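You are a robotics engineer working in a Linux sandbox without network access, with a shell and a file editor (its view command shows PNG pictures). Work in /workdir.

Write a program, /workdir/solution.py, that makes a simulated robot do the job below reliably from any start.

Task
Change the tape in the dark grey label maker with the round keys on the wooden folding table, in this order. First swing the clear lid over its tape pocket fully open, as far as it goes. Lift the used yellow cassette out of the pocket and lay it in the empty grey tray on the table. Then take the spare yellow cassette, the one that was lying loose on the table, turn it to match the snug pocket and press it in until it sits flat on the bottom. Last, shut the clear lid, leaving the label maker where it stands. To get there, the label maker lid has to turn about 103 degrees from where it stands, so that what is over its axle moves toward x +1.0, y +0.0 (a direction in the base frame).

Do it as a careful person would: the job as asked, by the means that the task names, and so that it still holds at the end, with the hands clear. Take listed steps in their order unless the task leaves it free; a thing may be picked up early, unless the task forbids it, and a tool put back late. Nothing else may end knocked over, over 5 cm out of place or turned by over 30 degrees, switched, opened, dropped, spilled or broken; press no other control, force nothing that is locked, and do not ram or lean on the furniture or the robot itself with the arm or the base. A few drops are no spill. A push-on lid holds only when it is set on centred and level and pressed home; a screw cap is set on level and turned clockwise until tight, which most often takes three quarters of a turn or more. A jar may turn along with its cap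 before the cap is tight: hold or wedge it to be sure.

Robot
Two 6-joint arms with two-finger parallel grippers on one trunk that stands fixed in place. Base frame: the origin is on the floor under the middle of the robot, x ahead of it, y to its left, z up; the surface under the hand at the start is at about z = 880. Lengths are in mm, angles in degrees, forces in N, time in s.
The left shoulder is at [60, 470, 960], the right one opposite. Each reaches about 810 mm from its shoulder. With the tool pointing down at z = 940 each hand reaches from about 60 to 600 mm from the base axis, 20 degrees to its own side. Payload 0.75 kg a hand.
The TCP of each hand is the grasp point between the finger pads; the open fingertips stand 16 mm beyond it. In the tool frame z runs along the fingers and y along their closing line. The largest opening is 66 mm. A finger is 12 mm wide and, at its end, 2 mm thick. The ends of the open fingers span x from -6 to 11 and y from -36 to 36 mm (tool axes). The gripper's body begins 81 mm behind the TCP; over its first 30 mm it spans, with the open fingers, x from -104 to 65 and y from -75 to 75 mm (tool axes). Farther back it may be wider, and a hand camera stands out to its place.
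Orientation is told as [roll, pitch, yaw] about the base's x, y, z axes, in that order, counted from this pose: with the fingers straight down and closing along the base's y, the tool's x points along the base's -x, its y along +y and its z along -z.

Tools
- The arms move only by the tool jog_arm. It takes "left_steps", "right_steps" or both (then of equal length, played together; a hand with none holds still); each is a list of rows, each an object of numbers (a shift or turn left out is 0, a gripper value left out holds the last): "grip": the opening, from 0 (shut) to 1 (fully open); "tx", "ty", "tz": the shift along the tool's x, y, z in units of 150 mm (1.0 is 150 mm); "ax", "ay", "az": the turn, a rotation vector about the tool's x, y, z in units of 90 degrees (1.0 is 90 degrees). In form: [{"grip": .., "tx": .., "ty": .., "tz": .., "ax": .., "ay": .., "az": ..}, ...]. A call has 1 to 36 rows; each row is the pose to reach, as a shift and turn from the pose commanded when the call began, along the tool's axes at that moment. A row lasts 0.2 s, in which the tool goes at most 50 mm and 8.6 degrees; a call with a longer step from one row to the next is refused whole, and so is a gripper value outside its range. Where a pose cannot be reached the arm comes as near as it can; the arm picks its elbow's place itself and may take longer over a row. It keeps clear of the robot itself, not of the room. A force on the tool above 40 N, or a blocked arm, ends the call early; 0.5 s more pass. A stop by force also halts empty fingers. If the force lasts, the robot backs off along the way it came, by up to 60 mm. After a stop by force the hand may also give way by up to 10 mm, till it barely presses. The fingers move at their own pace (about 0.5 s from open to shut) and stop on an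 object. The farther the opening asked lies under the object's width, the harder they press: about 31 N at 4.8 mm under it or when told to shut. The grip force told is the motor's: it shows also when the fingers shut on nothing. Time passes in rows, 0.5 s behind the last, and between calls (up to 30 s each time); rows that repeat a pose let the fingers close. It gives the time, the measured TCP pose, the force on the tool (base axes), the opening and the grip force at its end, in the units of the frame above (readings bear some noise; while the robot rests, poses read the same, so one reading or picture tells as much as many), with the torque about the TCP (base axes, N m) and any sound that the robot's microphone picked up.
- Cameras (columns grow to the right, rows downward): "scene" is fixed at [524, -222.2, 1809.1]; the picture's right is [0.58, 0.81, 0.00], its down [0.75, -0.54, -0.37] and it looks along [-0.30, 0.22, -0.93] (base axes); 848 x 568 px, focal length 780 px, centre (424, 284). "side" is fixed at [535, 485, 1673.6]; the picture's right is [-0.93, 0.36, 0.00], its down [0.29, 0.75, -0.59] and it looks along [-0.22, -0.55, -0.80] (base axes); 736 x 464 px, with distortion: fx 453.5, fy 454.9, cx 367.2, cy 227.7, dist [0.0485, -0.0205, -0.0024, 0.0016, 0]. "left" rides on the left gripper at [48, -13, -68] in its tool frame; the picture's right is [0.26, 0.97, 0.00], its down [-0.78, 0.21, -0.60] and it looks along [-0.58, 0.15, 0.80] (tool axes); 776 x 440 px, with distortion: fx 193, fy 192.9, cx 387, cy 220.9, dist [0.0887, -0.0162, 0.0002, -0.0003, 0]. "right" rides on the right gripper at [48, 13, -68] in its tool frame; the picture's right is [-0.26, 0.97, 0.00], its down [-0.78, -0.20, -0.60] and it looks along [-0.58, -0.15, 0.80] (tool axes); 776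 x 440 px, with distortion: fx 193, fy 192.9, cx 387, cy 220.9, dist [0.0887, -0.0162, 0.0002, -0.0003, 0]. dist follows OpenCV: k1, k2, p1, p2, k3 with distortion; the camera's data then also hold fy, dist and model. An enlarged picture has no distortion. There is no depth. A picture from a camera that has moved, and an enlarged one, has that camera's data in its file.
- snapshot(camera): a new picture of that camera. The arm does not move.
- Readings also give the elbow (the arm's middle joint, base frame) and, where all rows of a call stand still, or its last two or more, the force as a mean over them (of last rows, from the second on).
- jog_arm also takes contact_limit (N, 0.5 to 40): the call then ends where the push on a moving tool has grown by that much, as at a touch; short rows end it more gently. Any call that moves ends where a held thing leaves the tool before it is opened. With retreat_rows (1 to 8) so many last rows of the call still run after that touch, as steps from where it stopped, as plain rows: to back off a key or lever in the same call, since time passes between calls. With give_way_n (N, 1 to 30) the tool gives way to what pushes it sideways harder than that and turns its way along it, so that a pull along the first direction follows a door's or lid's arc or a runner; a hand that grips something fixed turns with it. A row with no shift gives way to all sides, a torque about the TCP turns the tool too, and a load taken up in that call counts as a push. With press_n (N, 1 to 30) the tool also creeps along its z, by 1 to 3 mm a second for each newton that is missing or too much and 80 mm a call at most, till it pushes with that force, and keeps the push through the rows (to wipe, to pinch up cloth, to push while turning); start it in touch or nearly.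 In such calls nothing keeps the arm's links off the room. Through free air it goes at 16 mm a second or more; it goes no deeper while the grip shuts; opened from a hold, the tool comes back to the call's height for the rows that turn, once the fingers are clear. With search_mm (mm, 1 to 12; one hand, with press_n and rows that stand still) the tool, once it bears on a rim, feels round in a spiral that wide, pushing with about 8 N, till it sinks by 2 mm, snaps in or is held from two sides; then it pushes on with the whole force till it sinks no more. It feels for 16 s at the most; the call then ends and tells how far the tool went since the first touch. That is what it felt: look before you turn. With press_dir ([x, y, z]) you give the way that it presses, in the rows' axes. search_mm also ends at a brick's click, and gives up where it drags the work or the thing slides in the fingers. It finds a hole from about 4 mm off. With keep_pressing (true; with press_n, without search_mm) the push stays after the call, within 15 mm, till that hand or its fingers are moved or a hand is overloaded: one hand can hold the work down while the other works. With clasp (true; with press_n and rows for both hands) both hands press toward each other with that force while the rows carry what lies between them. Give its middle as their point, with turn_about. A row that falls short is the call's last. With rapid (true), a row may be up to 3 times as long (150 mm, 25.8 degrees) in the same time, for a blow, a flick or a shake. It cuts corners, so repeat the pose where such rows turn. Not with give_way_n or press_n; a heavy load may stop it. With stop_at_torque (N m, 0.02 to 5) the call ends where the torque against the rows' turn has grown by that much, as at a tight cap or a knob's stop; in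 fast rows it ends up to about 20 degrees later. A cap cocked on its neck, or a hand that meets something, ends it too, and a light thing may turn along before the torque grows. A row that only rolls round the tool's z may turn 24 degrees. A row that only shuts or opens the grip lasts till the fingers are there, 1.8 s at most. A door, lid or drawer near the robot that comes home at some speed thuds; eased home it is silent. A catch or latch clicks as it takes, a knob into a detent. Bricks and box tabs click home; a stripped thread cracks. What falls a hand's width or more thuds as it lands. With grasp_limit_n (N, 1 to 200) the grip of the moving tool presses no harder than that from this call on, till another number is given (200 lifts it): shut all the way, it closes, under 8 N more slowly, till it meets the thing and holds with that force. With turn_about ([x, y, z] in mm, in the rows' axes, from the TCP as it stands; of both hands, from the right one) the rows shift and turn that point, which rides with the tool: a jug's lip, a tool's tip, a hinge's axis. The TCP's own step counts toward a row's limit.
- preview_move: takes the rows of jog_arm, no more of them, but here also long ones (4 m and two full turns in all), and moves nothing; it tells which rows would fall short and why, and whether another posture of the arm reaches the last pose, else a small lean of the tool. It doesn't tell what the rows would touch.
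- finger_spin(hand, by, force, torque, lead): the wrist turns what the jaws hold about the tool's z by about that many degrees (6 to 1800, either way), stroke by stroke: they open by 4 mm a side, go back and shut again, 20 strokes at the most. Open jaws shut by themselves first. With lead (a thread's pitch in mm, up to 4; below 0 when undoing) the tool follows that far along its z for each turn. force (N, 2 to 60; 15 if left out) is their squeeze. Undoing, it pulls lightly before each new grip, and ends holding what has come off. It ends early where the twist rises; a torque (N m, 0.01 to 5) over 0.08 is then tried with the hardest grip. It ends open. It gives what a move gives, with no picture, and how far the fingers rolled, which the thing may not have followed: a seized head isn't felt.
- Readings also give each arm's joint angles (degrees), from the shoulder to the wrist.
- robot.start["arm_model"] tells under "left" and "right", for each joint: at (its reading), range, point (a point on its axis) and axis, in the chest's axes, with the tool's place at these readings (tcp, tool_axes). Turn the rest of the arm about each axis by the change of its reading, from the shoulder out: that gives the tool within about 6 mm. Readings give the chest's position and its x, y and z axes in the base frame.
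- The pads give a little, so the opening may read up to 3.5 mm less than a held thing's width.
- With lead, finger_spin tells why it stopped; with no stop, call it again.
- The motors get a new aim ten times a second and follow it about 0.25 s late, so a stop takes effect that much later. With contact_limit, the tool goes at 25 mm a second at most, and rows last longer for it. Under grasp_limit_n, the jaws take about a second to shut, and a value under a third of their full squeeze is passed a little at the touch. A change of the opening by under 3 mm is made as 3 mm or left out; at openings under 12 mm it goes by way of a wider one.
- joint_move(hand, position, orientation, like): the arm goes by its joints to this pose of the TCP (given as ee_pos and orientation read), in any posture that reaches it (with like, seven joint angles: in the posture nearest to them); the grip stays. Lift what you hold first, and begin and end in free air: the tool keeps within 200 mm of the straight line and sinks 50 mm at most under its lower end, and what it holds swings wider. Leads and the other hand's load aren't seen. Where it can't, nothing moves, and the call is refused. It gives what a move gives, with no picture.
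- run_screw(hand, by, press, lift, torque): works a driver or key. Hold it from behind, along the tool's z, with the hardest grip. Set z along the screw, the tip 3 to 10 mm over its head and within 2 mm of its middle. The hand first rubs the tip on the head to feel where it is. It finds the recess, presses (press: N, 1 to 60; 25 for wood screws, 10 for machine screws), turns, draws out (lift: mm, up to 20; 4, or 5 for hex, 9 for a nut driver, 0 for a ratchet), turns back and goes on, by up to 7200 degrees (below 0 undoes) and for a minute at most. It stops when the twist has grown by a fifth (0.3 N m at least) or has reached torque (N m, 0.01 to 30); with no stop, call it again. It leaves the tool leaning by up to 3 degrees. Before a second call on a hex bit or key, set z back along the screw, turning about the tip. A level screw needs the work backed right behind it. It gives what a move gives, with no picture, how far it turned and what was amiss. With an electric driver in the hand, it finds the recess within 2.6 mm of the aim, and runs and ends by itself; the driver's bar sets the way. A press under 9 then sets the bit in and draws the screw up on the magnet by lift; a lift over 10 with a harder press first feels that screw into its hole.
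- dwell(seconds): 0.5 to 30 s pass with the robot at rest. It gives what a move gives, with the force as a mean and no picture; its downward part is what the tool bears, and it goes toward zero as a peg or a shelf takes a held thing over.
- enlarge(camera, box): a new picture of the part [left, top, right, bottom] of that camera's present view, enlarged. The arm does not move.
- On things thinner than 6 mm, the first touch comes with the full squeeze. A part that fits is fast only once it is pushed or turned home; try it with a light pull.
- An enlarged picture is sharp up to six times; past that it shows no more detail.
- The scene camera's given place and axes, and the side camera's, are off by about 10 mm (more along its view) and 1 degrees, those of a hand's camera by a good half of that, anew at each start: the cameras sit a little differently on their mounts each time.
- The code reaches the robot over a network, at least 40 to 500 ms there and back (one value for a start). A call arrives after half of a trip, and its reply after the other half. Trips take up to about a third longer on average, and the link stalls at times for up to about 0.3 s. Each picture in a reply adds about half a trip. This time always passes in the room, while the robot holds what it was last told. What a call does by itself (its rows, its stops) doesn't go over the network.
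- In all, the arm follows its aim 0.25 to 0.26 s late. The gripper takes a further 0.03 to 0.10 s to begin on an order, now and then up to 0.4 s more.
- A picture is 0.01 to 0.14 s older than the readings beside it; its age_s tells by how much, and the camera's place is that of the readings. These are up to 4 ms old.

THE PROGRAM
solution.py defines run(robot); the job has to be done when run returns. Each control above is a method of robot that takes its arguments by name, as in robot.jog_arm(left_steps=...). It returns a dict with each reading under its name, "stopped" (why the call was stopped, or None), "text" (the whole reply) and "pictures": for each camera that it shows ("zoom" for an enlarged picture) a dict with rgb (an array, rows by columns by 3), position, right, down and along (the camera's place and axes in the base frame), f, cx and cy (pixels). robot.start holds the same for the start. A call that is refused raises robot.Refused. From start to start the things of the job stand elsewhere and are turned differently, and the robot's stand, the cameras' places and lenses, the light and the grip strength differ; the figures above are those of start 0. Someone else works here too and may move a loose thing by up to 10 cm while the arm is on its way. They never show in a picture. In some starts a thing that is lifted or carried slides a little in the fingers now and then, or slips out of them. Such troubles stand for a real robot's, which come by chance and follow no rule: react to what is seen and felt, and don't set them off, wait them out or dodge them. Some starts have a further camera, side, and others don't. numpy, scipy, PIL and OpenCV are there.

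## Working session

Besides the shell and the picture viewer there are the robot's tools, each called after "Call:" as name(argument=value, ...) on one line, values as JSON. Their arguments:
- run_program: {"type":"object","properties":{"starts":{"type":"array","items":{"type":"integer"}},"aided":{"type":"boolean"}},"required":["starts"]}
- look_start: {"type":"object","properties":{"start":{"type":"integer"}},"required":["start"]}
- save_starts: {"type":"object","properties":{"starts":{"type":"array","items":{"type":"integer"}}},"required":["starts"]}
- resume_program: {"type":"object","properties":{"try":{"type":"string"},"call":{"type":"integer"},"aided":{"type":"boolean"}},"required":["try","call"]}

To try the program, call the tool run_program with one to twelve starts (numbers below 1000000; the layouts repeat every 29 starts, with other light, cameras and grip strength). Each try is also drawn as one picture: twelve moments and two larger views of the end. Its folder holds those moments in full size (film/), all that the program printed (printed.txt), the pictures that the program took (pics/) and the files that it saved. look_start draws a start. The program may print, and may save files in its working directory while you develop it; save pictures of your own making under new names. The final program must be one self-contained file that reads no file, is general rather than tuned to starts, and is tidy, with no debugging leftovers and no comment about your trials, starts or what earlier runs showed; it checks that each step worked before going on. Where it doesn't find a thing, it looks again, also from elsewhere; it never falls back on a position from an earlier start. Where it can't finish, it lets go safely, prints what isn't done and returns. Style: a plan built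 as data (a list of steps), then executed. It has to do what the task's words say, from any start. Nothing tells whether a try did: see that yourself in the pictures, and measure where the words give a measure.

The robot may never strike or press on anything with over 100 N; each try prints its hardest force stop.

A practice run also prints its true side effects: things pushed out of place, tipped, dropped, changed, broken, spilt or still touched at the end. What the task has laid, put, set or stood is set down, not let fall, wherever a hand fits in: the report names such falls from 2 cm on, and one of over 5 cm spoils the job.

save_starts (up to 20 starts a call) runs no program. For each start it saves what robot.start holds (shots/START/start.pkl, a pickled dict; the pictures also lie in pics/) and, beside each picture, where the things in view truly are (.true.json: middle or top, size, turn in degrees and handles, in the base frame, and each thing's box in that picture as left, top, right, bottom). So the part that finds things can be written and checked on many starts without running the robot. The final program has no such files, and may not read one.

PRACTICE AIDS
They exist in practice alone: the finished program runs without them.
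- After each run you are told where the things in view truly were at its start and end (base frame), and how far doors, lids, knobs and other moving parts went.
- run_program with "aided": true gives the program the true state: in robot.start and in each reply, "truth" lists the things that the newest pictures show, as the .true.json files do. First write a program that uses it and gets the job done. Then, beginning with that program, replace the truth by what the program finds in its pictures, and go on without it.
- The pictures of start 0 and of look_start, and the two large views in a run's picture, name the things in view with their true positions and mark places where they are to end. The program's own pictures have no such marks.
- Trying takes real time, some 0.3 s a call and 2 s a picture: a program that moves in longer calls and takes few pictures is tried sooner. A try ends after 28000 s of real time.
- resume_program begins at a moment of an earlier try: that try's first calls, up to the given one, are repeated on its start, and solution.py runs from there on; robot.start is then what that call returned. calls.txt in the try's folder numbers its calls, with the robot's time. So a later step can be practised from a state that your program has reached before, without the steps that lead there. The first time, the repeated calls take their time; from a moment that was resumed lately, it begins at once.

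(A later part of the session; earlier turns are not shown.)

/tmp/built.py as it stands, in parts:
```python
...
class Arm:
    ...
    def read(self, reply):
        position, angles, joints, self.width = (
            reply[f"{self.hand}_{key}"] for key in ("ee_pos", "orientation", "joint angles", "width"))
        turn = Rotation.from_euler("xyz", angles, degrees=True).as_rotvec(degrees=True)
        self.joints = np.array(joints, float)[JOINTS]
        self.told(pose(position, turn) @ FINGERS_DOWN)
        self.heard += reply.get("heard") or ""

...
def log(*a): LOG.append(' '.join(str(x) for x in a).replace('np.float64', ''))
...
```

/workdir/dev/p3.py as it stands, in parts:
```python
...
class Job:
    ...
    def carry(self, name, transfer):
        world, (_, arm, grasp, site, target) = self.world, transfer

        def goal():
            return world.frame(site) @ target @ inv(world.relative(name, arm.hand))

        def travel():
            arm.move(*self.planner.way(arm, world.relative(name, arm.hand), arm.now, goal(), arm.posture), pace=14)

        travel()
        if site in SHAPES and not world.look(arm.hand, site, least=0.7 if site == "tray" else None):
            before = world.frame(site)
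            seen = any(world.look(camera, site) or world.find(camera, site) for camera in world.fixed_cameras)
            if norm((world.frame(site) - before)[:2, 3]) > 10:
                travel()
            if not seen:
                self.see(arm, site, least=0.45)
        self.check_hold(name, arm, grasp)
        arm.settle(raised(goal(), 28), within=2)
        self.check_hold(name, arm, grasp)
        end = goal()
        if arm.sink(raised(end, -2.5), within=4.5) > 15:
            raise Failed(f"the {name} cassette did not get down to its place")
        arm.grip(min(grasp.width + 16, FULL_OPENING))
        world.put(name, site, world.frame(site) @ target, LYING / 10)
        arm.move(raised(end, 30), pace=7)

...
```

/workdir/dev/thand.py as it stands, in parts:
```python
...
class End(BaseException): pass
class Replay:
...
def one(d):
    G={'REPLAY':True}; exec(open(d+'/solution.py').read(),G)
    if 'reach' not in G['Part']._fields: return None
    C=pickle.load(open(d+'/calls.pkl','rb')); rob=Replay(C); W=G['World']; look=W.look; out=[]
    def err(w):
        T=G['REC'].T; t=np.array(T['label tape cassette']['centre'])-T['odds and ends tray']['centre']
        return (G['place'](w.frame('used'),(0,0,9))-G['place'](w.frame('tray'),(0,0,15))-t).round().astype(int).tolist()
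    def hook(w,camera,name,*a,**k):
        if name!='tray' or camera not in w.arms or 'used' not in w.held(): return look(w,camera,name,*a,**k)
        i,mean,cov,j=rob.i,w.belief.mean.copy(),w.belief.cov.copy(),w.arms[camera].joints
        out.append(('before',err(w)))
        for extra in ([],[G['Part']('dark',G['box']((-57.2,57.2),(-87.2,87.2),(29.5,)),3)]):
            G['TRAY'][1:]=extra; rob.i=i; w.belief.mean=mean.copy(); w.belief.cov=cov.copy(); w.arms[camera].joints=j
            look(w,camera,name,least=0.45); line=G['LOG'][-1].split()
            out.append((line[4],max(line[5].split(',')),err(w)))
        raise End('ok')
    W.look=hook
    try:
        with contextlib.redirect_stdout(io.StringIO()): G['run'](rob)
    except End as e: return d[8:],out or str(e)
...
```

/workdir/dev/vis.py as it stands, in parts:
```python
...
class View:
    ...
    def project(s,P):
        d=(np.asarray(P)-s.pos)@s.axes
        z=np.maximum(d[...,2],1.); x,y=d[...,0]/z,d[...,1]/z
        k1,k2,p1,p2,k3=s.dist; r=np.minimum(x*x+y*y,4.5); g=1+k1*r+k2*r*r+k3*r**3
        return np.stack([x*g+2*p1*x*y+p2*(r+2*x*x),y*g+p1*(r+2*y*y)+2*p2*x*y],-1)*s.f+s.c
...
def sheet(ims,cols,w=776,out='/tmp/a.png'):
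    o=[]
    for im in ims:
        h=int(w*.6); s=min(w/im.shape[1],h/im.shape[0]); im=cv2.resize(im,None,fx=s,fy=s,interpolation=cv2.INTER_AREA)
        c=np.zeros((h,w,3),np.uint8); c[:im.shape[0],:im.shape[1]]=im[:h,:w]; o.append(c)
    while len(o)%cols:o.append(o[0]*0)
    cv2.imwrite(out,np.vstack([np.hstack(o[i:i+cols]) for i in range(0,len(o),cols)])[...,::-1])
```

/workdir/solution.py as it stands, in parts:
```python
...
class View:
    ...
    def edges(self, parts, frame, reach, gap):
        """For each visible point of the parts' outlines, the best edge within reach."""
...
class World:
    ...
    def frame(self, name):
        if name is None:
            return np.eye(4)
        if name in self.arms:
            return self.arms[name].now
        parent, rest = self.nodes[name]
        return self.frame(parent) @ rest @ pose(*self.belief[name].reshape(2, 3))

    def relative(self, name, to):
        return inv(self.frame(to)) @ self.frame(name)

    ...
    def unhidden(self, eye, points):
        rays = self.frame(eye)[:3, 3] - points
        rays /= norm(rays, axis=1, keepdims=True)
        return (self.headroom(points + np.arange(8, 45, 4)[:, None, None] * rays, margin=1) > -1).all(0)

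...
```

```bash
cd /workdir/dev && sed -i 's/not world.look(arm.hand, site, least=0.7 if site == "tray" else None):/not world.look(arm.hand, site):/' p3.py && grep -n "world.look(arm.hand, site" p3.py && cat > margins.py <<'E'
import glob,re,collections,numpy as np,sys
S=collections.defaultdict(list); NO=collections.Counter(); A=[]
for f in sorted(glob.glob('../runs/0[123]*/log.txt')):
    if int(f[8:11])<int(sys.argv[1]) or int(f[8:11]) in (23,24,27,28): continue
    L=open(f).read().split('\n'); step=''; last={}
    for l in L:
        if l.startswith('=='): step=l.split()[1]
        m=re.match(r'(\d+) +obs (\w+) (\w+) (OK|NO) (\S+)',l)
        if m: last[int(m[1])]=(('hand' if m[2] in('left','right') else m[2]),('cassette' if m[3] in('used','spare') else 'fingers' if m[3] in('left','right') else m[3])+(' held' if 'hold' in l else ''),m[4],max(map(float,m[5].split(','))),step)
        m=re.match(r'\d+ +lid (\w+) (\S+)',l)
        if m: A.append((m[1],m[2][:5]))
    for n,(c,t,ok,s,st) in last.items():
        if ok=='OK': S[c,t].append((s,f[8:-8],n,st))
        else: NO[c,t]+=1
for k,v in sorted(S.items()):
    v.sort(); print(k,len(v),'NO',NO[k],np.percentile([x[0] for x in v],[0,2,10,50]).round(2),v[0][1:],v[1][1:] if len(v)>1 else '')
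print(collections.Counter((c,'None' if a=='None' else round(float(a))) for c,a in A))
E
python margins.py 18 | cut -c1-200; for d in ../runs/029_* ../runs/032_*; do printf "%s:%s " ${d##*start} $(grep -c enlarge $d/calls.txt); done
```

```text
347:        if site in SHAPES and not world.look(arm.hand, site):
('hand', 'cassette') 184 NO 0 [0.7  0.87 0.94 0.99] ('022_start27', 149, 'put') ('018_start64', 124, 'put')
('hand', 'cassette held') 182 NO 2 [0.45 0.48 0.54 0.82] ('030_start13528', 144, 'lay') ('018_start74', 80, 'lay')
('hand', 'fingers') 84 NO 0 [0.66 0.67 0.68 0.81] ('018_start32', 10, 'find') ('022_start25', 10, 'find')
('hand', 'maker') 342 NO 3 [0.47 0.57 0.62 0.73] ('018_start32', 94, 'lay') ('022_start25', 156, 'lay')
('hand', 'tray') 18 NO 4 [0.7  0.7  0.71 0.96] ('030_start13528', 103, 'lay') ('031_start13528', 102, 'lay')
('scene', 'cassette') 171 NO 1 [0.52 0.54 0.65 0.92] ('020_start24', 60, 'lay') ('030_start13528', 203, 'lay')
('scene', 'maker') 153 NO 0 [0.62 0.64 0.66 0.72] ('020_start24', 19, 'swing') ('020_start24', 57, 'swing')
('scene', 'tray') 121 NO 22 [0.59 0.59 0.63 0.79] ('018_start44', 93, 'lay') ('018_start44', 148, 'lay')
('side', 'maker') 22 NO 0 [0.58 0.58 0.6  0.62] ('020_start22', 26, 'swing') ('020_start22', 31, 'swing')
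('side', 'tray') 8 NO 0 [0.67 0.68 0.7  0.72] ('033_start550093', 128, 'lay') ('033_start550093', 213, 'see')
Counter({('scene', 'None'): 22, ('side', 'None'): 21, ('scene', 105): 13, ('scene', 104): 6, ('scene', 106): 1, ('side', -1): 1, ('scene', 103): 1})
13528:68 17126:60 20650:68 24523:58 26188:69 32231:68 3586:76 43511:68 5952:55 9029:69 289133:69 387097:68 550093:100 638319:79 666002:68 702504:73 749491:69 751278:69 802030:69 846059:68 922858:68 941987:68 
```

```bash
cd /workdir/dev && cat > cedge.py <<'E'
# cedge.py folder:call ... edge points of the best fit at that call, each run replayed with its own code
import sys,pickle,numpy as np,cv2,io,contextlib
from vis import sheet
from thand import Replay,End
ims=[]
for a in sys.argv[1:]:
    d,n=a.split(':'); d='../runs/'+d; n=int(n)
    G={'REPLAY':True}; exec(open(d+'/solution.py').read(),G); rob=Replay(pickle.load(open(d+'/calls.pkl','rb'))); W=G['World']; obs=W.observe
    def hook(w,view,name,parts,*a,**k):
        r=obs(w,view,name,parts,*a,**k)
        if rob.i==n:
            F=w.relative(name,view.camera+' camera'); e=view.edges(parts,F,1.5,2.0); im=np.nan_to_num(view.rgb).astype(np.uint8).copy()
            P=view.project(G['place'](F,e.points)); vis=w.unhidden(view.camera+' camera',G['place'](w.frame(name),e.points))
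            for p,f,v in zip(P,e.found,vis): cv2.circle(im,tuple(np.int32(p)),1,(0,0,255) if not v else (0,200,0) if f else (255,0,0),-1)
            x0,y0=np.int32(P.min(0)-40).clip(0); x1,y1=np.int32(P.max(0)+40)
            g=np.uint8(np.dstack([np.clip(np.nan_to_num(G['SHADES'][parts[0].shade](view.rgb))*40+20,0,255)]*3))
            ims.extend([im[y0:y1,x0:x1].copy(),g[y0:y1,x0:x1].copy()]); raise End()
        return r
    W.observe=hook
    try:
        with contextlib.redirect_stdout(io.StringIO()): G['run'](rob)
    except End as e: pass
sheet(ims,4,380)
E
OMP_NUM_THREADS=1 python cedge.py 030_start13528:203 020_start24:60 2>&1 | tail -3
```

```text
(no output)
```

View /tmp/a.png

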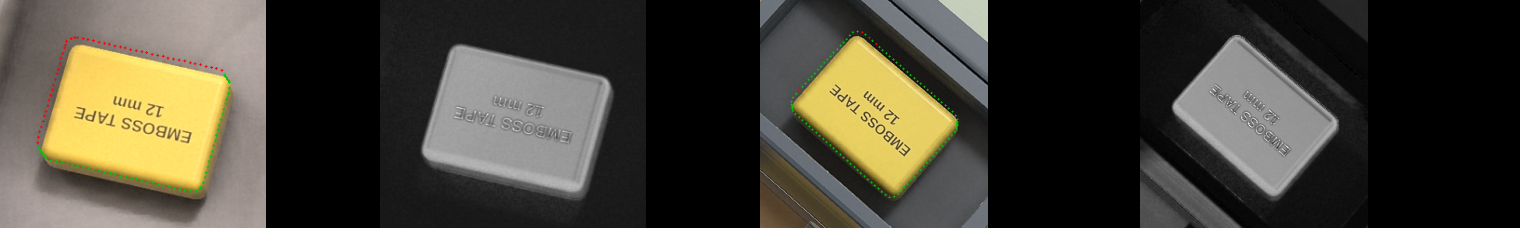

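```bash
cd /workdir/dev && cat p1.py p2.py p3.py > ../solution.py && cp ../solution.py final_v6.py && diff final_v5.py final_v6.py; awk 'length>120' ../solution.py | wc -l; python -c "import ast;ast.parse(open('../solution.py').read())"; python -c "print([n%29 for n in (290021,435014,609015,73972,844967,488877,783779,942845,283067,663113,95687,902490)])"
```

```text
582c582,585
< TRAY = [Part("grey", rounded_box((-60, 60), (-90, 90), (0, 30), 7, 1))]
---
> TRAY = [
>     Part("grey", rounded_box((-60, 60), (-90, 90), (0, 30), 7, 1)),
>     Part("dark", box((-57.2, 57.2), (-87.2, 87.2), (29.5,)), reach=3),
> ]
1180c1183
<         if site in SHAPES and not world.look(arm.hand, site, least=0.7 if site == "tray" else None):
---
>         if site in SHAPES and not world.look(arm.hand, site):
0
[21, 14, 15, 22, 23, 24, 25, 26, 27, 28, 16, 10]
```

Call:
run_program(starts=[290021,435014,609015,73972,844967,488877,783779,942845,283067,663113,95687,902490])

```text
start 290021: the program ran to its end; ended at 287 s after 175 calls; force stops 0; side effects: none; picture: runs/034_start290021/film.png
truly, at the start (base frame, mm): label maker lid middle [458.0, 50.0, 925.0], turned to -0.0 degrees (shut 0.0, open 105.0); label tape cassette middle [460.0, 50.0, 905.0], turned -90.0 degrees; odds and ends tray middle [291.0, -240.0, 895.0], turned -179.0 degrees; spare tape cassette middle [380.0, 187.0, 889.0], turned -177.0 degrees; label maker tape bay top [460.0, 50.0, 896.0], turned -90.0 degrees; label maker power key middle [322.0, 85.0, 923.0], slid to -0.0 (shut 0.0, open 4.0); label maker socks key middle [357.0, 90.0, 923.0], slid to -0.0 (shut 0.0, open 4.0); label maker towels key middle [357.0, 50.0, 923.0], slid to -0.0 (shut 0.0, open 4.0); label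 maker print key middle [322.0, 15.0, 923.0], slid to -0.0 (shut 0.0, open 4.0); label maker sheets key middle [357.0, 10.0, 923.0], slid to -0.0 (shut 0.0, open 4.0); label maker middle [400.0, 10.0, 900.0], turned -90.0 degrees; stain brush middle [520.0, 240.0, 897.0], turned -80.0 degrees; sponge middle [520.0, 370.0, 896.0]; label maker cord middle [610.0, 62.0, 890.0]; label maker plug middle [640.0, 175.0, 894.0], turned 0.0 degrees; brass door key middle [635.0, 245.0, 881.0], turned -70.0 degrees
truly, at the end (base frame, mm): label maker lid middle [458.0, 51.0, 925.0], turned to -0.0 degrees (shut 0.0, open 105.0); label tape cassette middle [288.0, -240.0, 893.0], turned -89.0 degrees; odds and ends tray middle [288.0, -240.0, 895.0], turned -179.0 degrees; spare tape cassette middle [460.0, 50.0, 905.0], turned -90.0 degrees; label maker tape bay top [460.0, 51.0, 896.0], turned -90.0 degrees; label maker power key middle [322.0, 86.0, 923.0], slid to -0.0 (shut 0.0, open 4.0); label maker socks key middle [357.0, 91.0, 923.0], slid to -0.0 (shut 0.0, open 4.0); yellow dishcloth middle [343.0, -452.0, 881.0], its own corners [[249.0, -358.0, 881.0], [236.0, -526.0, 881.0], [432.0, -542.0, 883.0], [446.0, -375.0, 881.0]], 100% lying open; label maker towels key middle [357.0, 51.0, 923.0], slid to -0.0 (shut 0.0, open 4.0); label maker print key middle [322.0, 16.0, 923.0], slid to -0.0 (shut 0.0, open 4.0); label maker sheets key middle [357.0, 11.0, 923.0], slid to -0.0 (shut 0.0, open 4.0); label maker middle [400.0, 11.0, 900.0], turned -90.0 degrees; stain brush middle [520.0, 240.0, 897.0], turned -80.0 degrees; kitchen scale tare button middle [514.0, -385.0, 899.0], slid to -0.0 (shut 0.0, open 2.0); sponge middle [520.0, 370.0, 896.0]
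truly, parts that move: label maker lid turns from 0 (shut) to 105 (open) degrees: -0 at the start, -0 to 105 on the way, -0 at the end; label maker power key slides from 0 (shut) to 4 (open) mm: -0 at the start, -0 to -0 on the way, -0 at the end; label maker socks key slides from 0 (shut) to 4 (open) mm: -0 at the start, -0 to -0 on the way, -0 at the end; label maker towels key slides from 0 (shut) to 4 (open) mm: -0 at the start, -0 to -0 on the way, -0 at the end; label maker print key slides from 0 (shut) to 4 (open) mm: -0 at the start, -0 to -0 on the way, -0 at the end; label maker sheets key slides from 0 (shut) to 4 (open) mm: -0 at the start, -0 to -0 on the way, -0 at the end; kitchen scale tare button slides from 0 (shut) to 2 (open) mm: -0 at the start, -0 to -0 on the way, -0 at the end
The tape is changed and the lid is shut.

start 435014: the program ran to its end; ended at 230 s after 172 calls; force stops 0; side effects: none; picture: runs/034_start435014/film.png
truly, at the start (base frame, mm): label maker lid middle [458.0, 50.0, 925.0], turned to -0.0 degrees (shut 0.0, open 105.0); label tape cassette middle [460.0, 50.0, 905.0], turned -90.0 degrees; odds and ends tray middle [319.0, -227.0, 895.0], turned -177.0 degrees; spare tape cassette middle [308.0, 240.0, 889.0], turned 114.0 degrees; label maker tape bay top [460.0, 50.0, 896.0], turned -90.0 degrees; label maker power key middle [322.0, 85.0, 923.0], slid to -0.0 (shut 0.0, open 4.0); label maker socks key middle [357.0, 90.0, 923.0], slid to -0.0 (shut 0.0, open 4.0); label maker towels key middle [357.0, 50.0, 923.0], slid to -0.0 (shut 0.0, open 4.0); label maker print key middle [322.0, 15.0, 923.0], slid to -0.0 (shut 0.0, open 4.0); label maker sheets key middle [357.0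, 10.0, 923.0], slid to -0.0 (shut 0.0, open 4.0); label maker middle [400.0, 10.0, 900.0], turned -90.0 degrees; stain brush middle [520.0, 240.0, 897.0], turned -80.0 degrees; sponge middle [520.0, 370.0, 896.0]; label maker cord middle [610.0, 62.0, 890.0]; label maker plug middle [640.0, 175.0, 894.0], turned 0.0 degrees; brass door key middle [635.0, 245.0, 881.0], turned -70.0 degrees
truly, at the end (base frame, mm): label maker lid middle [458.0, 50.0, 925.0], turned to -0.0 degrees (shut 0.0, open 105.0); label tape cassette middle [319.0, -228.0, 893.0], turned -88.0 degrees; odds and ends tray middle [319.0, -227.0, 895.0], turned -177.0 degrees; spare tape cassette middle [461.0, 49.0, 905.0], turned 89.0 degrees; label maker tape bay top [460.0, 50.0, 896.0], turned -90.0 degrees; label maker power key middle [322.0, 85.0, 923.0], slid to -0.0 (shut 0.0, open 4.0); label maker socks key middle [357.0, 90.0, 923.0], slid to -0.0 (shut 0.0, open 4.0); yellow dishcloth middle [343.0, -452.0, 881.0], its own corners [[249.0, -358.0, 881.0], [236.0, -526.0, 881.0], [432.0, -542.0, 883.0], [446.0, -375.0, 881.0]], 100% lying open; label maker towels key middle [357.0, 50.0, 923.0], slid to -0.0 (shut 0.0, open 4.0); label maker print key middle [322.0, 15.0, 923.0], slid to -0.0 (shut 0.0, open 4.0); label maker sheets key middle [357.0, 10.0, 923.0], slid to -0.0 (shut 0.0, open 4.0); label maker middle [400.0, 10.0, 900.0], turned -90.0 degrees; stain brush middle [520.0, 240.0, 897.0], turned -80.0 degrees; kitchen scale tare button middle [514.0, -385.0, 899.0], slid to -0.0 (shut 0.0, open 2.0); sponge middle [520.0, 370.0, 896.0]
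truly, parts that move: label maker lid turns from 0 (shut) to 105 (open) degrees: -0 at the start, -0 to 105 on the way, -0 at the end; label maker power key slides from 0 (shut) to 4 (open) mm: -0 at the start, -0 to -0 on the way, -0 at the end; label maker socks key slides from 0 (shut) to 4 (open) mm: -0 at the start, -0 to -0 on the way, -0 at the end; label maker towels key slides from 0 (shut) to 4 (open) mm: -0 at the start, -0 to -0 on the way, -0 at the end; label maker print key slides from 0 (shut) to 4 (open) mm: -0 at the start, -0 to -0 on the way, -0 at the end; label maker sheets key slides from 0 (shut) to 4 (open) mm: -0 at the start, -0 to -0 on the way, -0 at the end; kitchen scale tare button slides from 0 (shut) to 2 (open) mm: -0 at the start, -0 to -0 on the way, -0 at the end
The tape is changed and the lid is shut.

start 609015: the program ran to its end; ended at 305 s after 180 calls; force stops 0; side effects: none; picture: runs/034_start609015/film.png
truly, at the start (base frame, mm): label maker lid middle [458.0, 50.0, 925.0], turned to -0.0 degrees (shut 0.0, open 105.0); label tape cassette middle [460.0, 50.0, 905.0], turned -90.0 degrees; odds and ends tray middle [307.0, -191.0, 895.0], turned -173.0 degrees; spare tape cassette middle [378.0, 330.0, 889.0], turned -14.0 degrees; label maker tape bay top [460.0, 50.0, 896.0], turned -90.0 degrees; label maker power key middle [322.0, 85.0, 923.0], slid to -0.0 (shut 0.0, open 4.0); label maker socks key middle [357.0, 90.0, 923.0], slid to -0.0 (shut 0.0, open 4.0); label maker towels key middle [357.0, 50.0, 923.0], slid to -0.0 (shut 0.0, open 4.0); label maker print key middle [322.0, 15.0, 923.0], slid to -0.0 (shut 0.0, open 4.0); label maker sheets key middle [357.0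, 10.0, 923.0], slid to -0.0 (shut 0.0, open 4.0); label maker middle [400.0, 10.0, 900.0], turned -90.0 degrees; stain brush middle [520.0, 240.0, 897.0], turned -80.0 degrees; sponge middle [520.0, 370.0, 896.0]; label maker cord middle [610.0, 62.0, 890.0]; label maker plug middle [640.0, 175.0, 894.0], turned 0.0 degrees; brass door key middle [635.0, 245.0, 881.0], turned -70.0 degrees
truly, at the end (base frame, mm): label maker lid middle [458.0, 50.0, 925.0], turned to -0.0 degrees (shut 0.0, open 105.0); label tape cassette middle [306.0, -189.0, 893.0], turned -83.0 degrees; odds and ends tray middle [300.0, -191.0, 895.0], turned -173.0 degrees; spare tape cassette middle [461.0, 50.0, 905.0], turned -90.0 degrees; label maker tape bay top [460.0, 50.0, 896.0], turned -90.0 degrees; label maker power key middle [322.0, 85.0, 923.0], slid to -0.0 (shut 0.0, open 4.0); label maker socks key middle [357.0, 90.0, 923.0], slid to -0.0 (shut 0.0, open 4.0); yellow dishcloth middle [343.0, -452.0, 881.0], its own corners [[249.0, -358.0, 881.0], [236.0, -526.0, 881.0], [432.0, -542.0, 883.0], [446.0, -375.0, 881.0]], 100% lying open; label maker towels key middle [357.0, 50.0, 923.0], slid to -0.0 (shut 0.0, open 4.0); label maker print key middle [322.0, 15.0, 923.0], slid to -0.0 (shut 0.0, open 4.0); label maker sheets key middle [357.0, 10.0, 923.0], slid to -0.0 (shut 0.0, open 4.0); label maker middle [400.0, 10.0, 900.0], turned -90.0 degrees; stain brush middle [520.0, 240.0, 897.0], turned -80.0 degrees; kitchen scale tare button middle [514.0, -385.0, 899.0], slid to -0.0 (shut 0.0, open 2.0); sponge middle [520.0, 370.0, 896.0]; stain kit drawer middle [447.0, 260.0, 750.0], slid to 0.0 (shut 0.0, open 336.0)
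truly, parts that move: label maker lid turns from 0 (shut) to 105 (open) degrees: -0 at the start, -0 to 105 on the way, -0 at the end; label maker power key slides from 0 (shut) to 4 (open) mm: -0 at the start, -0 to -0 on the way, -0 at the end; label maker socks key slides from 0 (shut) to 4 (open) mm: -0 at the start, -0 to -0 on the way, -0 at the end; label maker towels key slides from 0 (shut) to 4 (open) mm: -0 at the start, -0 to -0 on the way, -0 at the end; label maker print key slides from 0 (shut) to 4 (open) mm: -0 at the start, -0 to -0 on the way, -0 at the end; label maker sheets key slides from 0 (shut) to 4 (open) mm: -0 at the start, -0 to -0 on the way, -0 at the end; kitchen scale tare button slides from 0 (shut) to 2 (open) mm: -0 at the start, -0 to -0 on the way, -0 at the end; stain kit drawer slides from 0 (shut) to 336 (open) mm: 0 at the start, 0 to 0 on the way, 0 at the end
The tape is changed and the lid is shut.

start 73972: the program ran to its end; ended at 356 s after 196 calls; force stops 0; side effects: none; picture: runs/034_start73972/film.png
truly, at the start (base frame, mm): label maker lid middle [458.0, 50.0, 925.0], turned to -0.0 degrees (shut 0.0, open 105.0); label tape cassette middle [460.0, 50.0, 905.0], turned -90.0 degrees; odds and ends tray middle [366.0, -218.0, 895.0], turned 161.0 degrees; spare tape cassette middle [379.0, 285.0, 889.0], turned 21.0 degrees; label maker tape bay top [460.0, 50.0, 896.0], turned -90.0 degrees; label maker power key middle [322.0, 85.0, 923.0], slid to -0.0 (shut 0.0, open 4.0); label maker socks key middle [357.0, 90.0, 923.0], slid to -0.0 (shut 0.0, open 4.0); label maker towels key middle [357.0, 50.0, 923.0], slid to -0.0 (shut 0.0, open 4.0); label maker print key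 middle [322.0, 15.0, 923.0], slid to -0.0 (shut 0.0, open 4.0); label maker sheets key middle [357.0, 10.0, 923.0], slid to -0.0 (shut 0.0, open 4.0); label maker middle [400.0, 10.0, 900.0], turned -90.0 degrees; stain brush middle [520.0, 240.0, 897.0], turned -80.0 degrees; sponge middle [520.0, 370.0, 896.0]; label maker cord middle [610.0, 62.0, 890.0]; label maker plug middle [640.0, 175.0, 894.0], turned 0.0 degrees; brass door key middle [635.0, 245.0, 881.0], turned -70.0 degrees
truly, at the end (base frame, mm): label maker lid middle [457.0, 50.0, 925.0], turned to -0.0 degrees (shut 0.0, open 105.0); label tape cassette middle [371.0, -217.0, 893.0], turned -80.0 degrees; odds and ends tray middle [371.0, -217.0, 895.0], turned 160.0 degrees; spare tape cassette middle [461.0, 50.0, 905.0], turned -91.0 degrees; label maker tape bay top [460.0, 50.0, 896.0], turned -91.0 degrees; label maker power key middle [322.0, 87.0, 923.0], slid to -0.0 (shut 0.0, open 4.0); label maker socks key middle [357.0, 92.0, 923.0], slid to -0.0 (shut 0.0, open 4.0); label maker towels key middle [357.0, 52.0, 923.0], slid to -0.0 (shut 0.0, open 4.0); yellow dishcloth middle [343.0, -452.0, 881.0], its own corners [[249.0, -358.0, 881.0], [236.0, -526.0, 881.0], [432.0, -542.0, 883.0], [446.0, -375.0, 881.0]], 100% lying open; label maker print key middle [321.0, 17.0, 923.0], slid to -0.0 (shut 0.0, open 4.0); label maker sheets key middle [356.0, 12.0, 923.0], slid to -0.0 (shut 0.0, open 4.0); label maker middle [399.0, 11.0, 900.0], turned -91.0 degrees; stain brush middle [520.0, 240.0, 897.0], turned -80.0 degrees; sponge middle [520.0, 370.0, 896.0]; kitchen scale tare button middle [514.0, -385.0, 899.0], slid to -0.0 (shut 0.0, open 2.0); stain kit drawer middle [447.0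, 260.0, 750.0], slid to 0.0 (shut 0.0, open 336.0)
truly, parts that move: label maker lid turns from 0 (shut) to 105 (open) degrees: -0 at the start, -0 to 105 on the way, -0 at the end; label maker power key slides from 0 (shut) to 4 (open) mm: -0 at the start, -0 to -0 on the way, -0 at the end; label maker socks key slides from 0 (shut) to 4 (open) mm: -0 at the start, -0 to -0 on the way, -0 at the end; label maker towels key slides from 0 (shut) to 4 (open) mm: -0 at the start, -0 to -0 on the way, -0 at the end; label maker print key slides from 0 (shut) to 4 (open) mm: -0 at the start, -0 to -0 on the way, -0 at the end; label maker sheets key slides from 0 (shut) to 4 (open) mm: -0 at the start, -0 to -0 on the way, -0 at the end; kitchen scale tare button slides from 0 (shut) to 2 (open) mm: -0 at the start, -0 to -0 on the way, -0 at the end; stain kit drawer slides from 0 (shut) to 336 (open) mm: 0 at the start, 0 to 0 on the way, 0 at the end
swing the lid fully open: the right hand does not see the maker where it was
swing the lid fully open: not done yet
The tape is changed and the lid is shut.

start 844967: the program ran to its end; ended at 334 s after 230 calls; force stops 0; side effects: none; picture: runs/034_start844967/film.png
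truly, at the start (base frame, mm): label maker lid middle [508.0, 50.0, 925.0], turned to -0.0 degrees (shut 0.0, open 105.0); label tape cassette middle [510.0, 50.0, 905.0], turned -90.0 degrees; odds and ends tray middle [367.0, -216.0, 895.0], turned 159.0 degrees; spare tape cassette middle [411.0, 202.0, 889.0], turned -177.0 degrees; label maker tape bay top [510.0, 50.0, 896.0], turned -90.0 degrees; label maker power key middle [372.0, 85.0, 923.0], slid to -0.0 (shut 0.0, open 4.0); label maker print key middle [372.0, 15.0, 923.0], slid to -0.0 (shut 0.0, open 4.0); label maker socks key middle [407.0, 90.0, 923.0], slid to -0.0 (shut 0.0, open 4.0); label maker towels key middle [407.0, 50.0, 923.0], slid to -0.0 (shut 0.0, open 4.0); label maker sheets key middle [407.0, 10.0, 923.0], slid to -0.0 (shut 0.0, open 4.0); label maker middle [450.0, 10.0, 900.0], turned -90.0 degrees; stain brush middle [570.0, 240.0, 897.0], turned -80.0 degrees; yellow dishcloth middle [393.0, -452.0, 881.0], its own corners [[299.0, -358.0, 881.0], [286.0, -526.0, 881.0], [482.0, -542.0, 883.0], [496.0, -375.0, 881.0]], 100% lying open; label maker cord middle [660.0, 62.0, 890.0]; sponge middle [570.0, 370.0, 896.0]
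truly, at the end (base frame, mm): label maker lid middle [507.0, 48.0, 925.0], turned to -0.0 degrees (shut 0.0, open 105.0); label tape cassette middle [367.0, -216.0, 893.0], turned -81.0 degrees; odds and ends tray middle [367.0, -216.0, 895.0], turned 159.0 degrees; spare tape cassette middle [509.0, 46.0, 905.0], turned -91.0 degrees; label maker tape bay top [509.0, 48.0, 896.0], turned -91.0 degrees; label maker power key middle [372.0, 84.0, 923.0], slid to -0.0 (shut 0.0, open 4.0); label maker socks key middle [407.0, 89.0, 923.0], slid to -0.0 (shut 0.0, open 4.0); yellow dishcloth middle [393.0, -452.0, 881.0], its own corners [[299.0, -358.0, 881.0], [286.0, -526.0, 881.0], [482.0, -542.0, 883.0], [496.0, -375.0, 881.0]], 100% lying open; label maker towels key middle [406.0, 49.0, 923.0], slid to -0.0 (shut 0.0, open 4.0); label maker print key middle [371.0, 14.0, 923.0], slid to -0.0 (shut 0.0, open 4.0); label maker sheets key middle [406.0, 9.0, 923.0], slid to -0.0 (shut 0.0, open 4.0); label maker middle [449.0, 8.0, 900.0], turned -91.0 degrees
truly, parts that move: label maker lid turns from 0 (shut) to 105 (open) degrees: -0 at the start, -0 to 105 on the way, -0 at the end; label maker power key slides from 0 (shut) to 4 (open) mm: -0 at the start, -0 to -0 on the way, -0 at the end; label maker print key slides from 0 (shut) to 4 (open) mm: -0 at the start, -0 to -0 on the way, -0 at the end; label maker socks key slides from 0 (shut) to 4 (open) mm: -0 at the start, -0 to -0 on the way, -0 at the end; label maker towels key slides from 0 (shut) to 4 (open) mm: -0 at the start, -0 to -0 on the way, -0 at the end; label maker sheets key slides from 0 (shut) to 4 (open) mm: -0 at the start, -0 to -0 on the way, -0 at the end; kitchen scale tare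 button slides from 0 (shut) to 2 (open) mm: -0 at the start, -0 to -0 on the way, -0 at the end
put the spare cassette in the pocket: the left hand does not see the spare where it was
put the spare cassette in the pocket: not done yet
put the spare cassette in the pocket: the fingers did not get down beside the spare cassette
put the spare cassette in the pocket: not done yet
The tape is changed and the lid is shut.

start 488877: the program ran to its end; ended at 234 s after 180 calls; force stops 0; side effects: none; picture: runs/034_start488877/film.png
truly, at the start (base frame, mm): label maker lid middle [458.0, 50.0, 925.0], turned to -0.0 degrees (shut 0.0, open 105.0); label tape cassette middle [460.0, 50.0, 905.0], turned -90.0 degrees; odds and ends tray middle [341.0, -260.0, 895.0], turned -14.0 degrees; spare tape cassette middle [422.0, 293.0, 889.0], turned -124.0 degrees; label maker tape bay top [460.0, 50.0, 896.0], turned -90.0 degrees; label maker print key middle [322.0, 15.0, 923.0], slid to -0.0 (shut 0.0, open 4.0); label maker power key middle [322.0, 85.0, 923.0], slid to -0.0 (shut 0.0, open 4.0); label maker sheets key middle [357.0, 10.0, 923.0], slid to -0.0 (shut 0.0, open 4.0); label maker socks key middle [357.0, 90.0, 923.0], slid to -0.0 (shut 0.0, open 4.0); label maker towels key middle [357.0, 50.0, 923.0], slid to -0.0 (shut 0.0, open 4.0); label maker middle [400.0, 10.0, 900.0], turned -90.0 degrees; stain brush middle [520.0, 240.0, 897.0], turned -80.0 degrees; label maker cord middle [610.0, 62.0, 890.0]; sponge middle [520.0, 370.0, 896.0]; yellow dishcloth middle [343.0, -452.0, 881.0], its own corners [[249.0, -358.0, 881.0], [236.0, -526.0, 881.0], [432.0, -542.0, 883.0], [446.0, -375.0, 881.0]], 100% lying open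; kitchen scale tare button middle [514.0, -385.0, 899.0], slid to -0.0 (shut 0.0, open 2.0)
truly, at the end (base frame, mm): label maker lid middle [458.0, 49.0, 925.0], turned to -0.0 degrees (shut 0.0, open 105.0); label tape cassette middle [335.0, -259.0, 893.0], turned -105.0 degrees; odds and ends tray middle [332.0, -259.0, 895.0], turned -14.0 degrees; spare tape cassette middle [462.0, 48.0, 905.0], turned -91.0 degrees; label maker tape bay top [460.0, 49.0, 896.0], turned -90.0 degrees; label maker power key middle [322.0, 86.0, 923.0], slid to -0.0 (shut 0.0, open 4.0); label maker socks key middle [357.0, 90.0, 923.0], slid to -0.0 (shut 0.0, open 4.0); yellow dishcloth middle [343.0, -452.0, 881.0], its own corners [[249.0, -358.0, 881.0], [236.0, -526.0, 881.0], [432.0, -542.0, 883.0], [446.0, -375.0, 881.0]], 100% lying open; label maker towels key middle [357.0, 50.0, 923.0], slid to -0.0 (shut 0.0, open 4.0); label maker print key middle [322.0, 16.0, 923.0], slid to -0.0 (shut 0.0, open 4.0); label maker sheets key middle [357.0, 10.0, 923.0], slid to -0.0 (shut 0.0, open 4.0); label maker middle [400.0, 10.0, 900.0], turned -90.0 degrees; stain brush middle [520.0, 240.0, 897.0], turned -80.0 degrees; kitchen scale tare button middle [514.0, -385.0, 899.0], slid to -0.0 (shut 0.0, open 2.0); sponge middle [520.0, 370.0, 896.0]; stain kit drawer middle [447.0, 260.0, 750.0], slid to 0.0 (shut 0.0, open 336.0)
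truly, parts that move: label maker lid turns from 0 (shut) to 105 (open) degrees: -0 at the start, -0 to 105 on the way, -0 at the end; label maker print key slides from 0 (shut) to 4 (open) mm: -0 at the start, -0 to -0 on the way, -0 at the end; label maker power key slides from 0 (shut) to 4 (open) mm: -0 at the start, -0 to -0 on the way, -0 at the end; label maker sheets key slides from 0 (shut) to 4 (open) mm: -0 at the start, -0 to -0 on the way, -0 at the end; label maker socks key slides from 0 (shut) to 4 (open) mm: -0 at the start, -0 to -0 on the way, -0 at the end; label maker towels key slides from 0 (shut) to 4 (open) mm: -0 at the start, -0 to -0 on the way, -0 at the end; kitchen scale tare button slides from 0 (shut) to 2 (open) mm: -0 at the start, -0 to -0 on the way, -0 at the end; stain kit drawer slides from 0 (shut) to 336 (open) mm: 0 at the start, 0 to 0 on the way, 0 at the end
The tape is changed and the lid is shut.

start 783779: the program ran to its end; ended at 324 s after 179 calls; force stops 0; side effects: none; picture: runs/034_start783779/film.png
truly, at the start (base frame, mm): label maker lid middle [458.0, 100.0, 925.0], turned to -0.0 degrees (shut 0.0, open 105.0); label tape cassette middle [460.0, 100.0, 905.0], turned -90.0 degrees; odds and ends tray middle [341.0, -181.0, 895.0], turned -165.0 degrees; spare tape cassette middle [417.0, 367.0, 889.0], turned -18.0 degrees; label maker tape bay top [460.0, 100.0, 896.0], turned -90.0 degrees; label maker print key middle [322.0, 65.0, 923.0], slid to -0.0 (shut 0.0, open 4.0); label maker sheets key middle [357.0, 60.0, 923.0], slid to -0.0 (shut 0.0, open 4.0); label maker towels key middle [357.0, 100.0, 923.0], slid to -0.0 (shut 0.0, open 4.0); label maker power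 key middle [322.0, 135.0, 923.0], slid to -0.0 (shut 0.0, open 4.0); label maker socks key middle [357.0, 140.0, 923.0], slid to -0.0 (shut 0.0, open 4.0); label maker middle [400.0, 60.0, 900.0], turned -90.0 degrees; stain brush middle [520.0, 290.0, 897.0], turned -80.0 degrees; sponge middle [520.0, 420.0, 896.0]; label maker cord middle [610.0, 112.0, 890.0]; label maker plug middle [640.0, 225.0, 894.0], turned 0.0 degrees; brass door key middle [635.0, 295.0, 881.0], turned -70.0 degrees
truly, at the end (base frame, mm): label maker lid middle [459.0, 101.0, 925.0], turned to -0.0 degrees (shut 0.0, open 105.0); label tape cassette middle [334.0, -184.0, 893.0], turned -75.0 degrees; odds and ends tray middle [334.0, -183.0, 895.0], turned -165.0 degrees; spare tape cassette middle [461.0, 100.0, 905.0], turned -91.0 degrees; label maker tape bay top [461.0, 101.0, 896.0], turned -91.0 degrees; label maker power key middle [324.0, 138.0, 923.0], slid to -0.0 (shut 0.0, open 4.0); label maker socks key middle [359.0, 142.0, 923.0], slid to -0.0 (shut 0.0, open 4.0); label maker towels key middle [358.0, 102.0, 923.0], slid to -0.0 (shut 0.0, open 4.0); label maker print key middle [322.0, 68.0, 923.0], slid to -0.0 (shut 0.0, open 4.0); yellow dishcloth middle [343.0, -402.0, 881.0], its own corners [[249.0, -308.0, 881.0], [236.0, -476.0, 881.0], [432.0, -492.0, 883.0], [446.0, -325.0, 881.0]], 100% lying open; label maker sheets key middle [357.0, 62.0, 923.0], slid to -0.0 (shut 0.0, open 4.0); label maker middle [400.0, 62.0, 900.0], turned -91.0 degrees; stain brush middle [520.0, 290.0, 897.0], turned -80.0 degrees; kitchen scale tare button middle [514.0, -335.0, 899.0], slid to -0.0 (shut 0.0, open 2.0); sponge middle [520.0, 420.0, 896.0]; stain kit drawer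 middle [447.0, 310.0, 750.0], slid to 0.0 (shut 0.0, open 336.0)
truly, parts that move: label maker lid turns from 0 (shut) to 105 (open) degrees: -0 at the start, -0 to 105 on the way, -0 at the end; label maker print key slides from 0 (shut) to 4 (open) mm: -0 at the start, -0 to -0 on the way, -0 at the end; label maker sheets key slides from 0 (shut) to 4 (open) mm: -0 at the start, -0 to -0 on the way, -0 at the end; label maker towels key slides from 0 (shut) to 4 (open) mm: -0 at the start, -0 to -0 on the way, -0 at the end; label maker power key slides from 0 (shut) to 4 (open) mm: -0 at the start, -0 to -0 on the way, -0 at the end; label maker socks key slides from 0 (shut) to 4 (open) mm: -0 at the start, -0 to -0 on the way, -0 at the end; kitchen scale tare button slides from 0 (shut) to 2 (open) mm: -0 at the start, -0 to -0 on the way, -0 at the end; stain kit drawer slides from 0 (shut) to 336 (open) mm: 0 at the start, 0 to 0 on the way, 0 at the end
The tape is changed and the lid is shut.

start 942845: the program ran to its end; ended at 230 s after 180 calls; force stops 0; side effects: none; picture: runs/034_start942845/film.png
truly, at the start (base frame, mm): label maker lid middle [508.0, 50.0, 925.0], turned to -0.0 degrees (shut 0.0, open 105.0); label tape cassette middle [510.0, 50.0, 905.0], turned -90.0 degrees; odds and ends tray middle [407.0, -178.0, 895.0], turned 3.0 degrees; spare tape cassette middle [383.0, 232.0, 889.0], turned 81.0 degrees; label maker tape bay top [510.0, 50.0, 896.0], turned -90.0 degrees; label maker print key middle [372.0, 15.0, 923.0], slid to -0.0 (shut 0.0, open 4.0); label maker power key middle [372.0, 85.0, 923.0], slid to -0.0 (shut 0.0, open 4.0); label maker socks key middle [407.0, 90.0,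 923.0], slid to -0.0 (shut 0.0, open 4.0); label maker sheets key middle [407.0, 10.0, 923.0], slid to -0.0 (shut 0.0, open 4.0); label maker towels key middle [407.0, 50.0, 923.0], slid to -0.0 (shut 0.0, open 4.0); label maker middle [450.0, 10.0, 900.0], turned -90.0 degrees; stain brush middle [570.0, 240.0, 897.0], turned -80.0 degrees; sponge middle [570.0, 370.0, 896.0]; yellow dishcloth middle [393.0, -452.0, 881.0], its own corners [[299.0, -358.0, 881.0], [286.0, -526.0, 881.0], [482.0, -542.0, 883.0], [496.0, -375.0, 881.0]], 100% lying open; kitchen scale tare button middle [564.0, -385.0, 899.0], slid to -0.0 (shut 0.0, open 2.0); label maker cord middle [660.0, 62.0, 890.0]
truly, at the end (base frame, mm): label maker lid middle [506.0, 47.0, 925.0], turned to -0.0 degrees (shut 0.0, open 105.0); label tape cassette middle [414.0, -179.0, 893.0], turned -87.0 degrees; odds and ends tray middle [414.0, -177.0, 895.0], turned 3.0 degrees; spare tape cassette middle [508.0, 47.0, 905.0], turned 89.0 degrees; label maker tape bay top [508.0, 47.0, 896.0], turned -91.0 degrees; label maker power key middle [371.0, 85.0, 923.0], slid to -0.0 (shut 0.0, open 4.0); label maker socks key middle [406.0, 89.0, 923.0], slid to -0.0 (shut 0.0, open 4.0); yellow dishcloth middle [393.0, -452.0, 881.0], its own corners [[299.0, -358.0, 881.0], [286.0, -526.0, 881.0], [482.0, -542.0, 883.0], [496.0, -375.0, 881.0]], 100% lying open; label maker towels key middle [405.0, 49.0, 923.0], slid to -0.0 (shut 0.0, open 4.0); label maker print key middle [369.0, 15.0, 923.0], slid to -0.0 (shut 0.0, open 4.0); label maker sheets key middle [404.0, 9.0, 923.0], slid to -0.0 (shut 0.0, open 4.0); label maker middle [447.0, 8.0, 900.0], turned -91.0 degrees
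truly, parts that move: label maker lid turns from 0 (shut) to 105 (open) degrees: -0 at the start, -0 to 105 on the way, -0 at the end; label maker print key slides from 0 (shut) to 4 (open) mm: -0 at the start, -0 to -0 on the way, -0 at the end; label maker power key slides from 0 (shut) to 4 (open) mm: -0 at the start, -0 to -0 on the way, -0 at the end; label maker socks key slides from 0 (shut) to 4 (open) mm: -0 at the start, -0 to -0 on the way, -0 at the end; label maker sheets key slides from 0 (shut) to 4 (open) mm: -0 at the start, -0 to -0 on the way, -0 at the end; label maker towels key slides from 0 (shut) to 4 (open) mm: -0 at the start, -0 to -0 on the way, -0 at the end; kitchen scale tare button slides from 0 (shut) to 2 (open) mm: -0 at the start, -0 to -0 on the way, -0 at the end
The tape is changed and the lid is shut.

start 283067: the program ran to its end; ended at 216 s after 167 calls; force stops 0; side effects: none; picture: runs/034_start283067/film.png
truly, at the start (base frame, mm): label maker lid middle [458.0, 0.0, 925.0], turned to -0.0 degrees (shut 0.0, open 105.0); label tape cassette middle [460.0, 0.0, 905.0], turned -90.0 degrees; odds and ends tray middle [299.0, -276.0, 895.0], turned -88.0 degrees; spare tape cassette middle [437.0, 244.0, 889.0], turned 112.0 degrees; label maker tape bay top [460.0, 0.0, 896.0], turned -90.0 degrees; label maker print key middle [322.0, -35.0, 923.0], slid to -0.0 (shut 0.0, open 4.0); label maker power key middle [322.0, 35.0, 923.0], slid to -0.0 (shut 0.0, open 4.0); label maker sheets key middle [357.0, -40.0, 923.0], slid to -0.0 (shut 0.0, open 4.0); label maker socks key middle [357.0, 40.0, 923.0], slid to -0.0 (shut 0.0, open 4.0); label maker towels key middle [357.0, 0.0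, 923.0], slid to -0.0 (shut 0.0, open 4.0); label maker middle [400.0, -40.0, 900.0], turned -90.0 degrees; stain brush middle [520.0, 190.0, 897.0], turned -80.0 degrees; sponge middle [520.0, 320.0, 896.0]; label maker cord middle [610.0, 12.0, 890.0]; label maker plug middle [640.0, 125.0, 894.0], turned 0.0 degrees; brass door key middle [635.0, 195.0, 881.0], turned -70.0 degrees
truly, at the end (base frame, mm): label maker lid middle [457.0, -3.0, 925.0], turned to -0.0 degrees (shut 0.0, open 105.0); label tape cassette middle [299.0, -275.0, 893.0], turned -117.0 degrees; odds and ends tray middle [299.0, -277.0, 895.0], turned -88.0 degrees; spare tape cassette middle [460.0, -4.0, 905.0], turned 89.0 degrees; label maker tape bay top [459.0, -3.0, 896.0], turned -91.0 degrees; label maker power key middle [322.0, 34.0, 923.0], slid to -0.0 (shut 0.0, open 4.0); label maker print key middle [321.0, -36.0, 923.0], slid to -0.0 (shut 0.0, open 4.0); label maker socks key middle [357.0, 38.0, 923.0], slid to -0.0 (shut 0.0, open 4.0); label maker sheets key middle [356.0, -42.0, 923.0], slid to -0.0 (shut 0.0, open 4.0); yellow dishcloth middle [343.0, -502.0, 881.0], its own corners [[249.0, -408.0, 881.0], [236.0, -576.0, 881.0], [432.0, -592.0, 883.0], [446.0, -425.0, 881.0]], 100% lying open; label maker towels key middle [356.0, -2.0, 923.0], slid to -0.0 (shut 0.0, open 4.0); label maker middle [399.0, -42.0, 900.0], turned -91.0 degrees; sponge middle [520.0, 320.0, 896.0]; stain brush middle [520.0, 190.0, 897.0], turned -80.0 degrees; kitchen scale tare button middle [514.0, -435.0, 899.0], slid to -0.0 (shut 0.0, open 2.0); stain kit drawer middle [447.0, 210.0, 750.0], slid to 0.0 (shut 0.0, open 336.0)
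truly, parts that move: label maker lid turns from 0 (shut) to 105 (open) degrees: -0 at the start, -0 to 105 on the way, -0 at the end; label maker print key slides from 0 (shut) to 4 (open) mm: -0 at the start, -0 to -0 on the way, -0 at the end; label maker power key slides from 0 (shut) to 4 (open) mm: -0 at the start, -0 to -0 on the way, -0 at the end; label maker sheets key slides from 0 (shut) to 4 (open) mm: -0 at the start, -0 to -0 on the way, -0 at the end; label maker socks key slides from 0 (shut) to 4 (open) mm: -0 at the start, -0 to -0 on the way, -0 at the end; label maker towels key slides from 0 (shut) to 4 (open) mm: -0 at the start, -0 to -0 on the way, -0 at the end; kitchen scale tare button slides from 0 (shut) to 2 (open) mm: -0 at the start, -0 to -0 on the way, -0 at the end; sock drawer slides from 0 (shut) to 336 (open) mm: -0 at the start, -0 to -0 on the way, -0 at the end
The tape is changed and the lid is shut.

start 663113: the program ran to its end; ended at 263 s after 182 calls; force stops 0; side effects: none; picture: runs/034_start663113/film.png
truly, at the start (base frame, mm): label maker lid middle [458.0, 50.0, 925.0], turned to -0.0 degrees (shut 0.0, open 105.0); label tape cassette middle [460.0, 50.0, 905.0], turned -90.0 degrees; odds and ends tray middle [303.0, -235.0, 895.0], turned 5.0 degrees; spare tape cassette middle [357.0, 237.0, 889.0], turned -108.0 degrees; label maker tape bay top [460.0, 50.0, 896.0], turned -90.0 degrees; label maker power key middle [322.0, 85.0, 923.0], slid to -0.0 (shut 0.0, open 4.0); label maker socks key middle [357.0, 90.0, 923.0], slid to -0.0 (shut 0.0, open 4.0); label maker print key middle [322.0, 15.0, 923.0], slid to -0.0 (shut 0.0, open 4.0); label maker sheets key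 middle [357.0, 10.0, 923.0], slid to -0.0 (shut 0.0, open 4.0); label maker towels key middle [357.0, 50.0, 923.0], slid to -0.0 (shut 0.0, open 4.0); label maker middle [400.0, 10.0, 900.0], turned -90.0 degrees; stain brush middle [520.0, 240.0, 897.0], turned -80.0 degrees; sponge middle [520.0, 370.0, 896.0]; label maker cord middle [610.0, 62.0, 890.0]; label maker plug middle [640.0, 175.0, 894.0], turned 0.0 degrees; brass door key middle [635.0, 245.0, 881.0], turned -70.0 degrees
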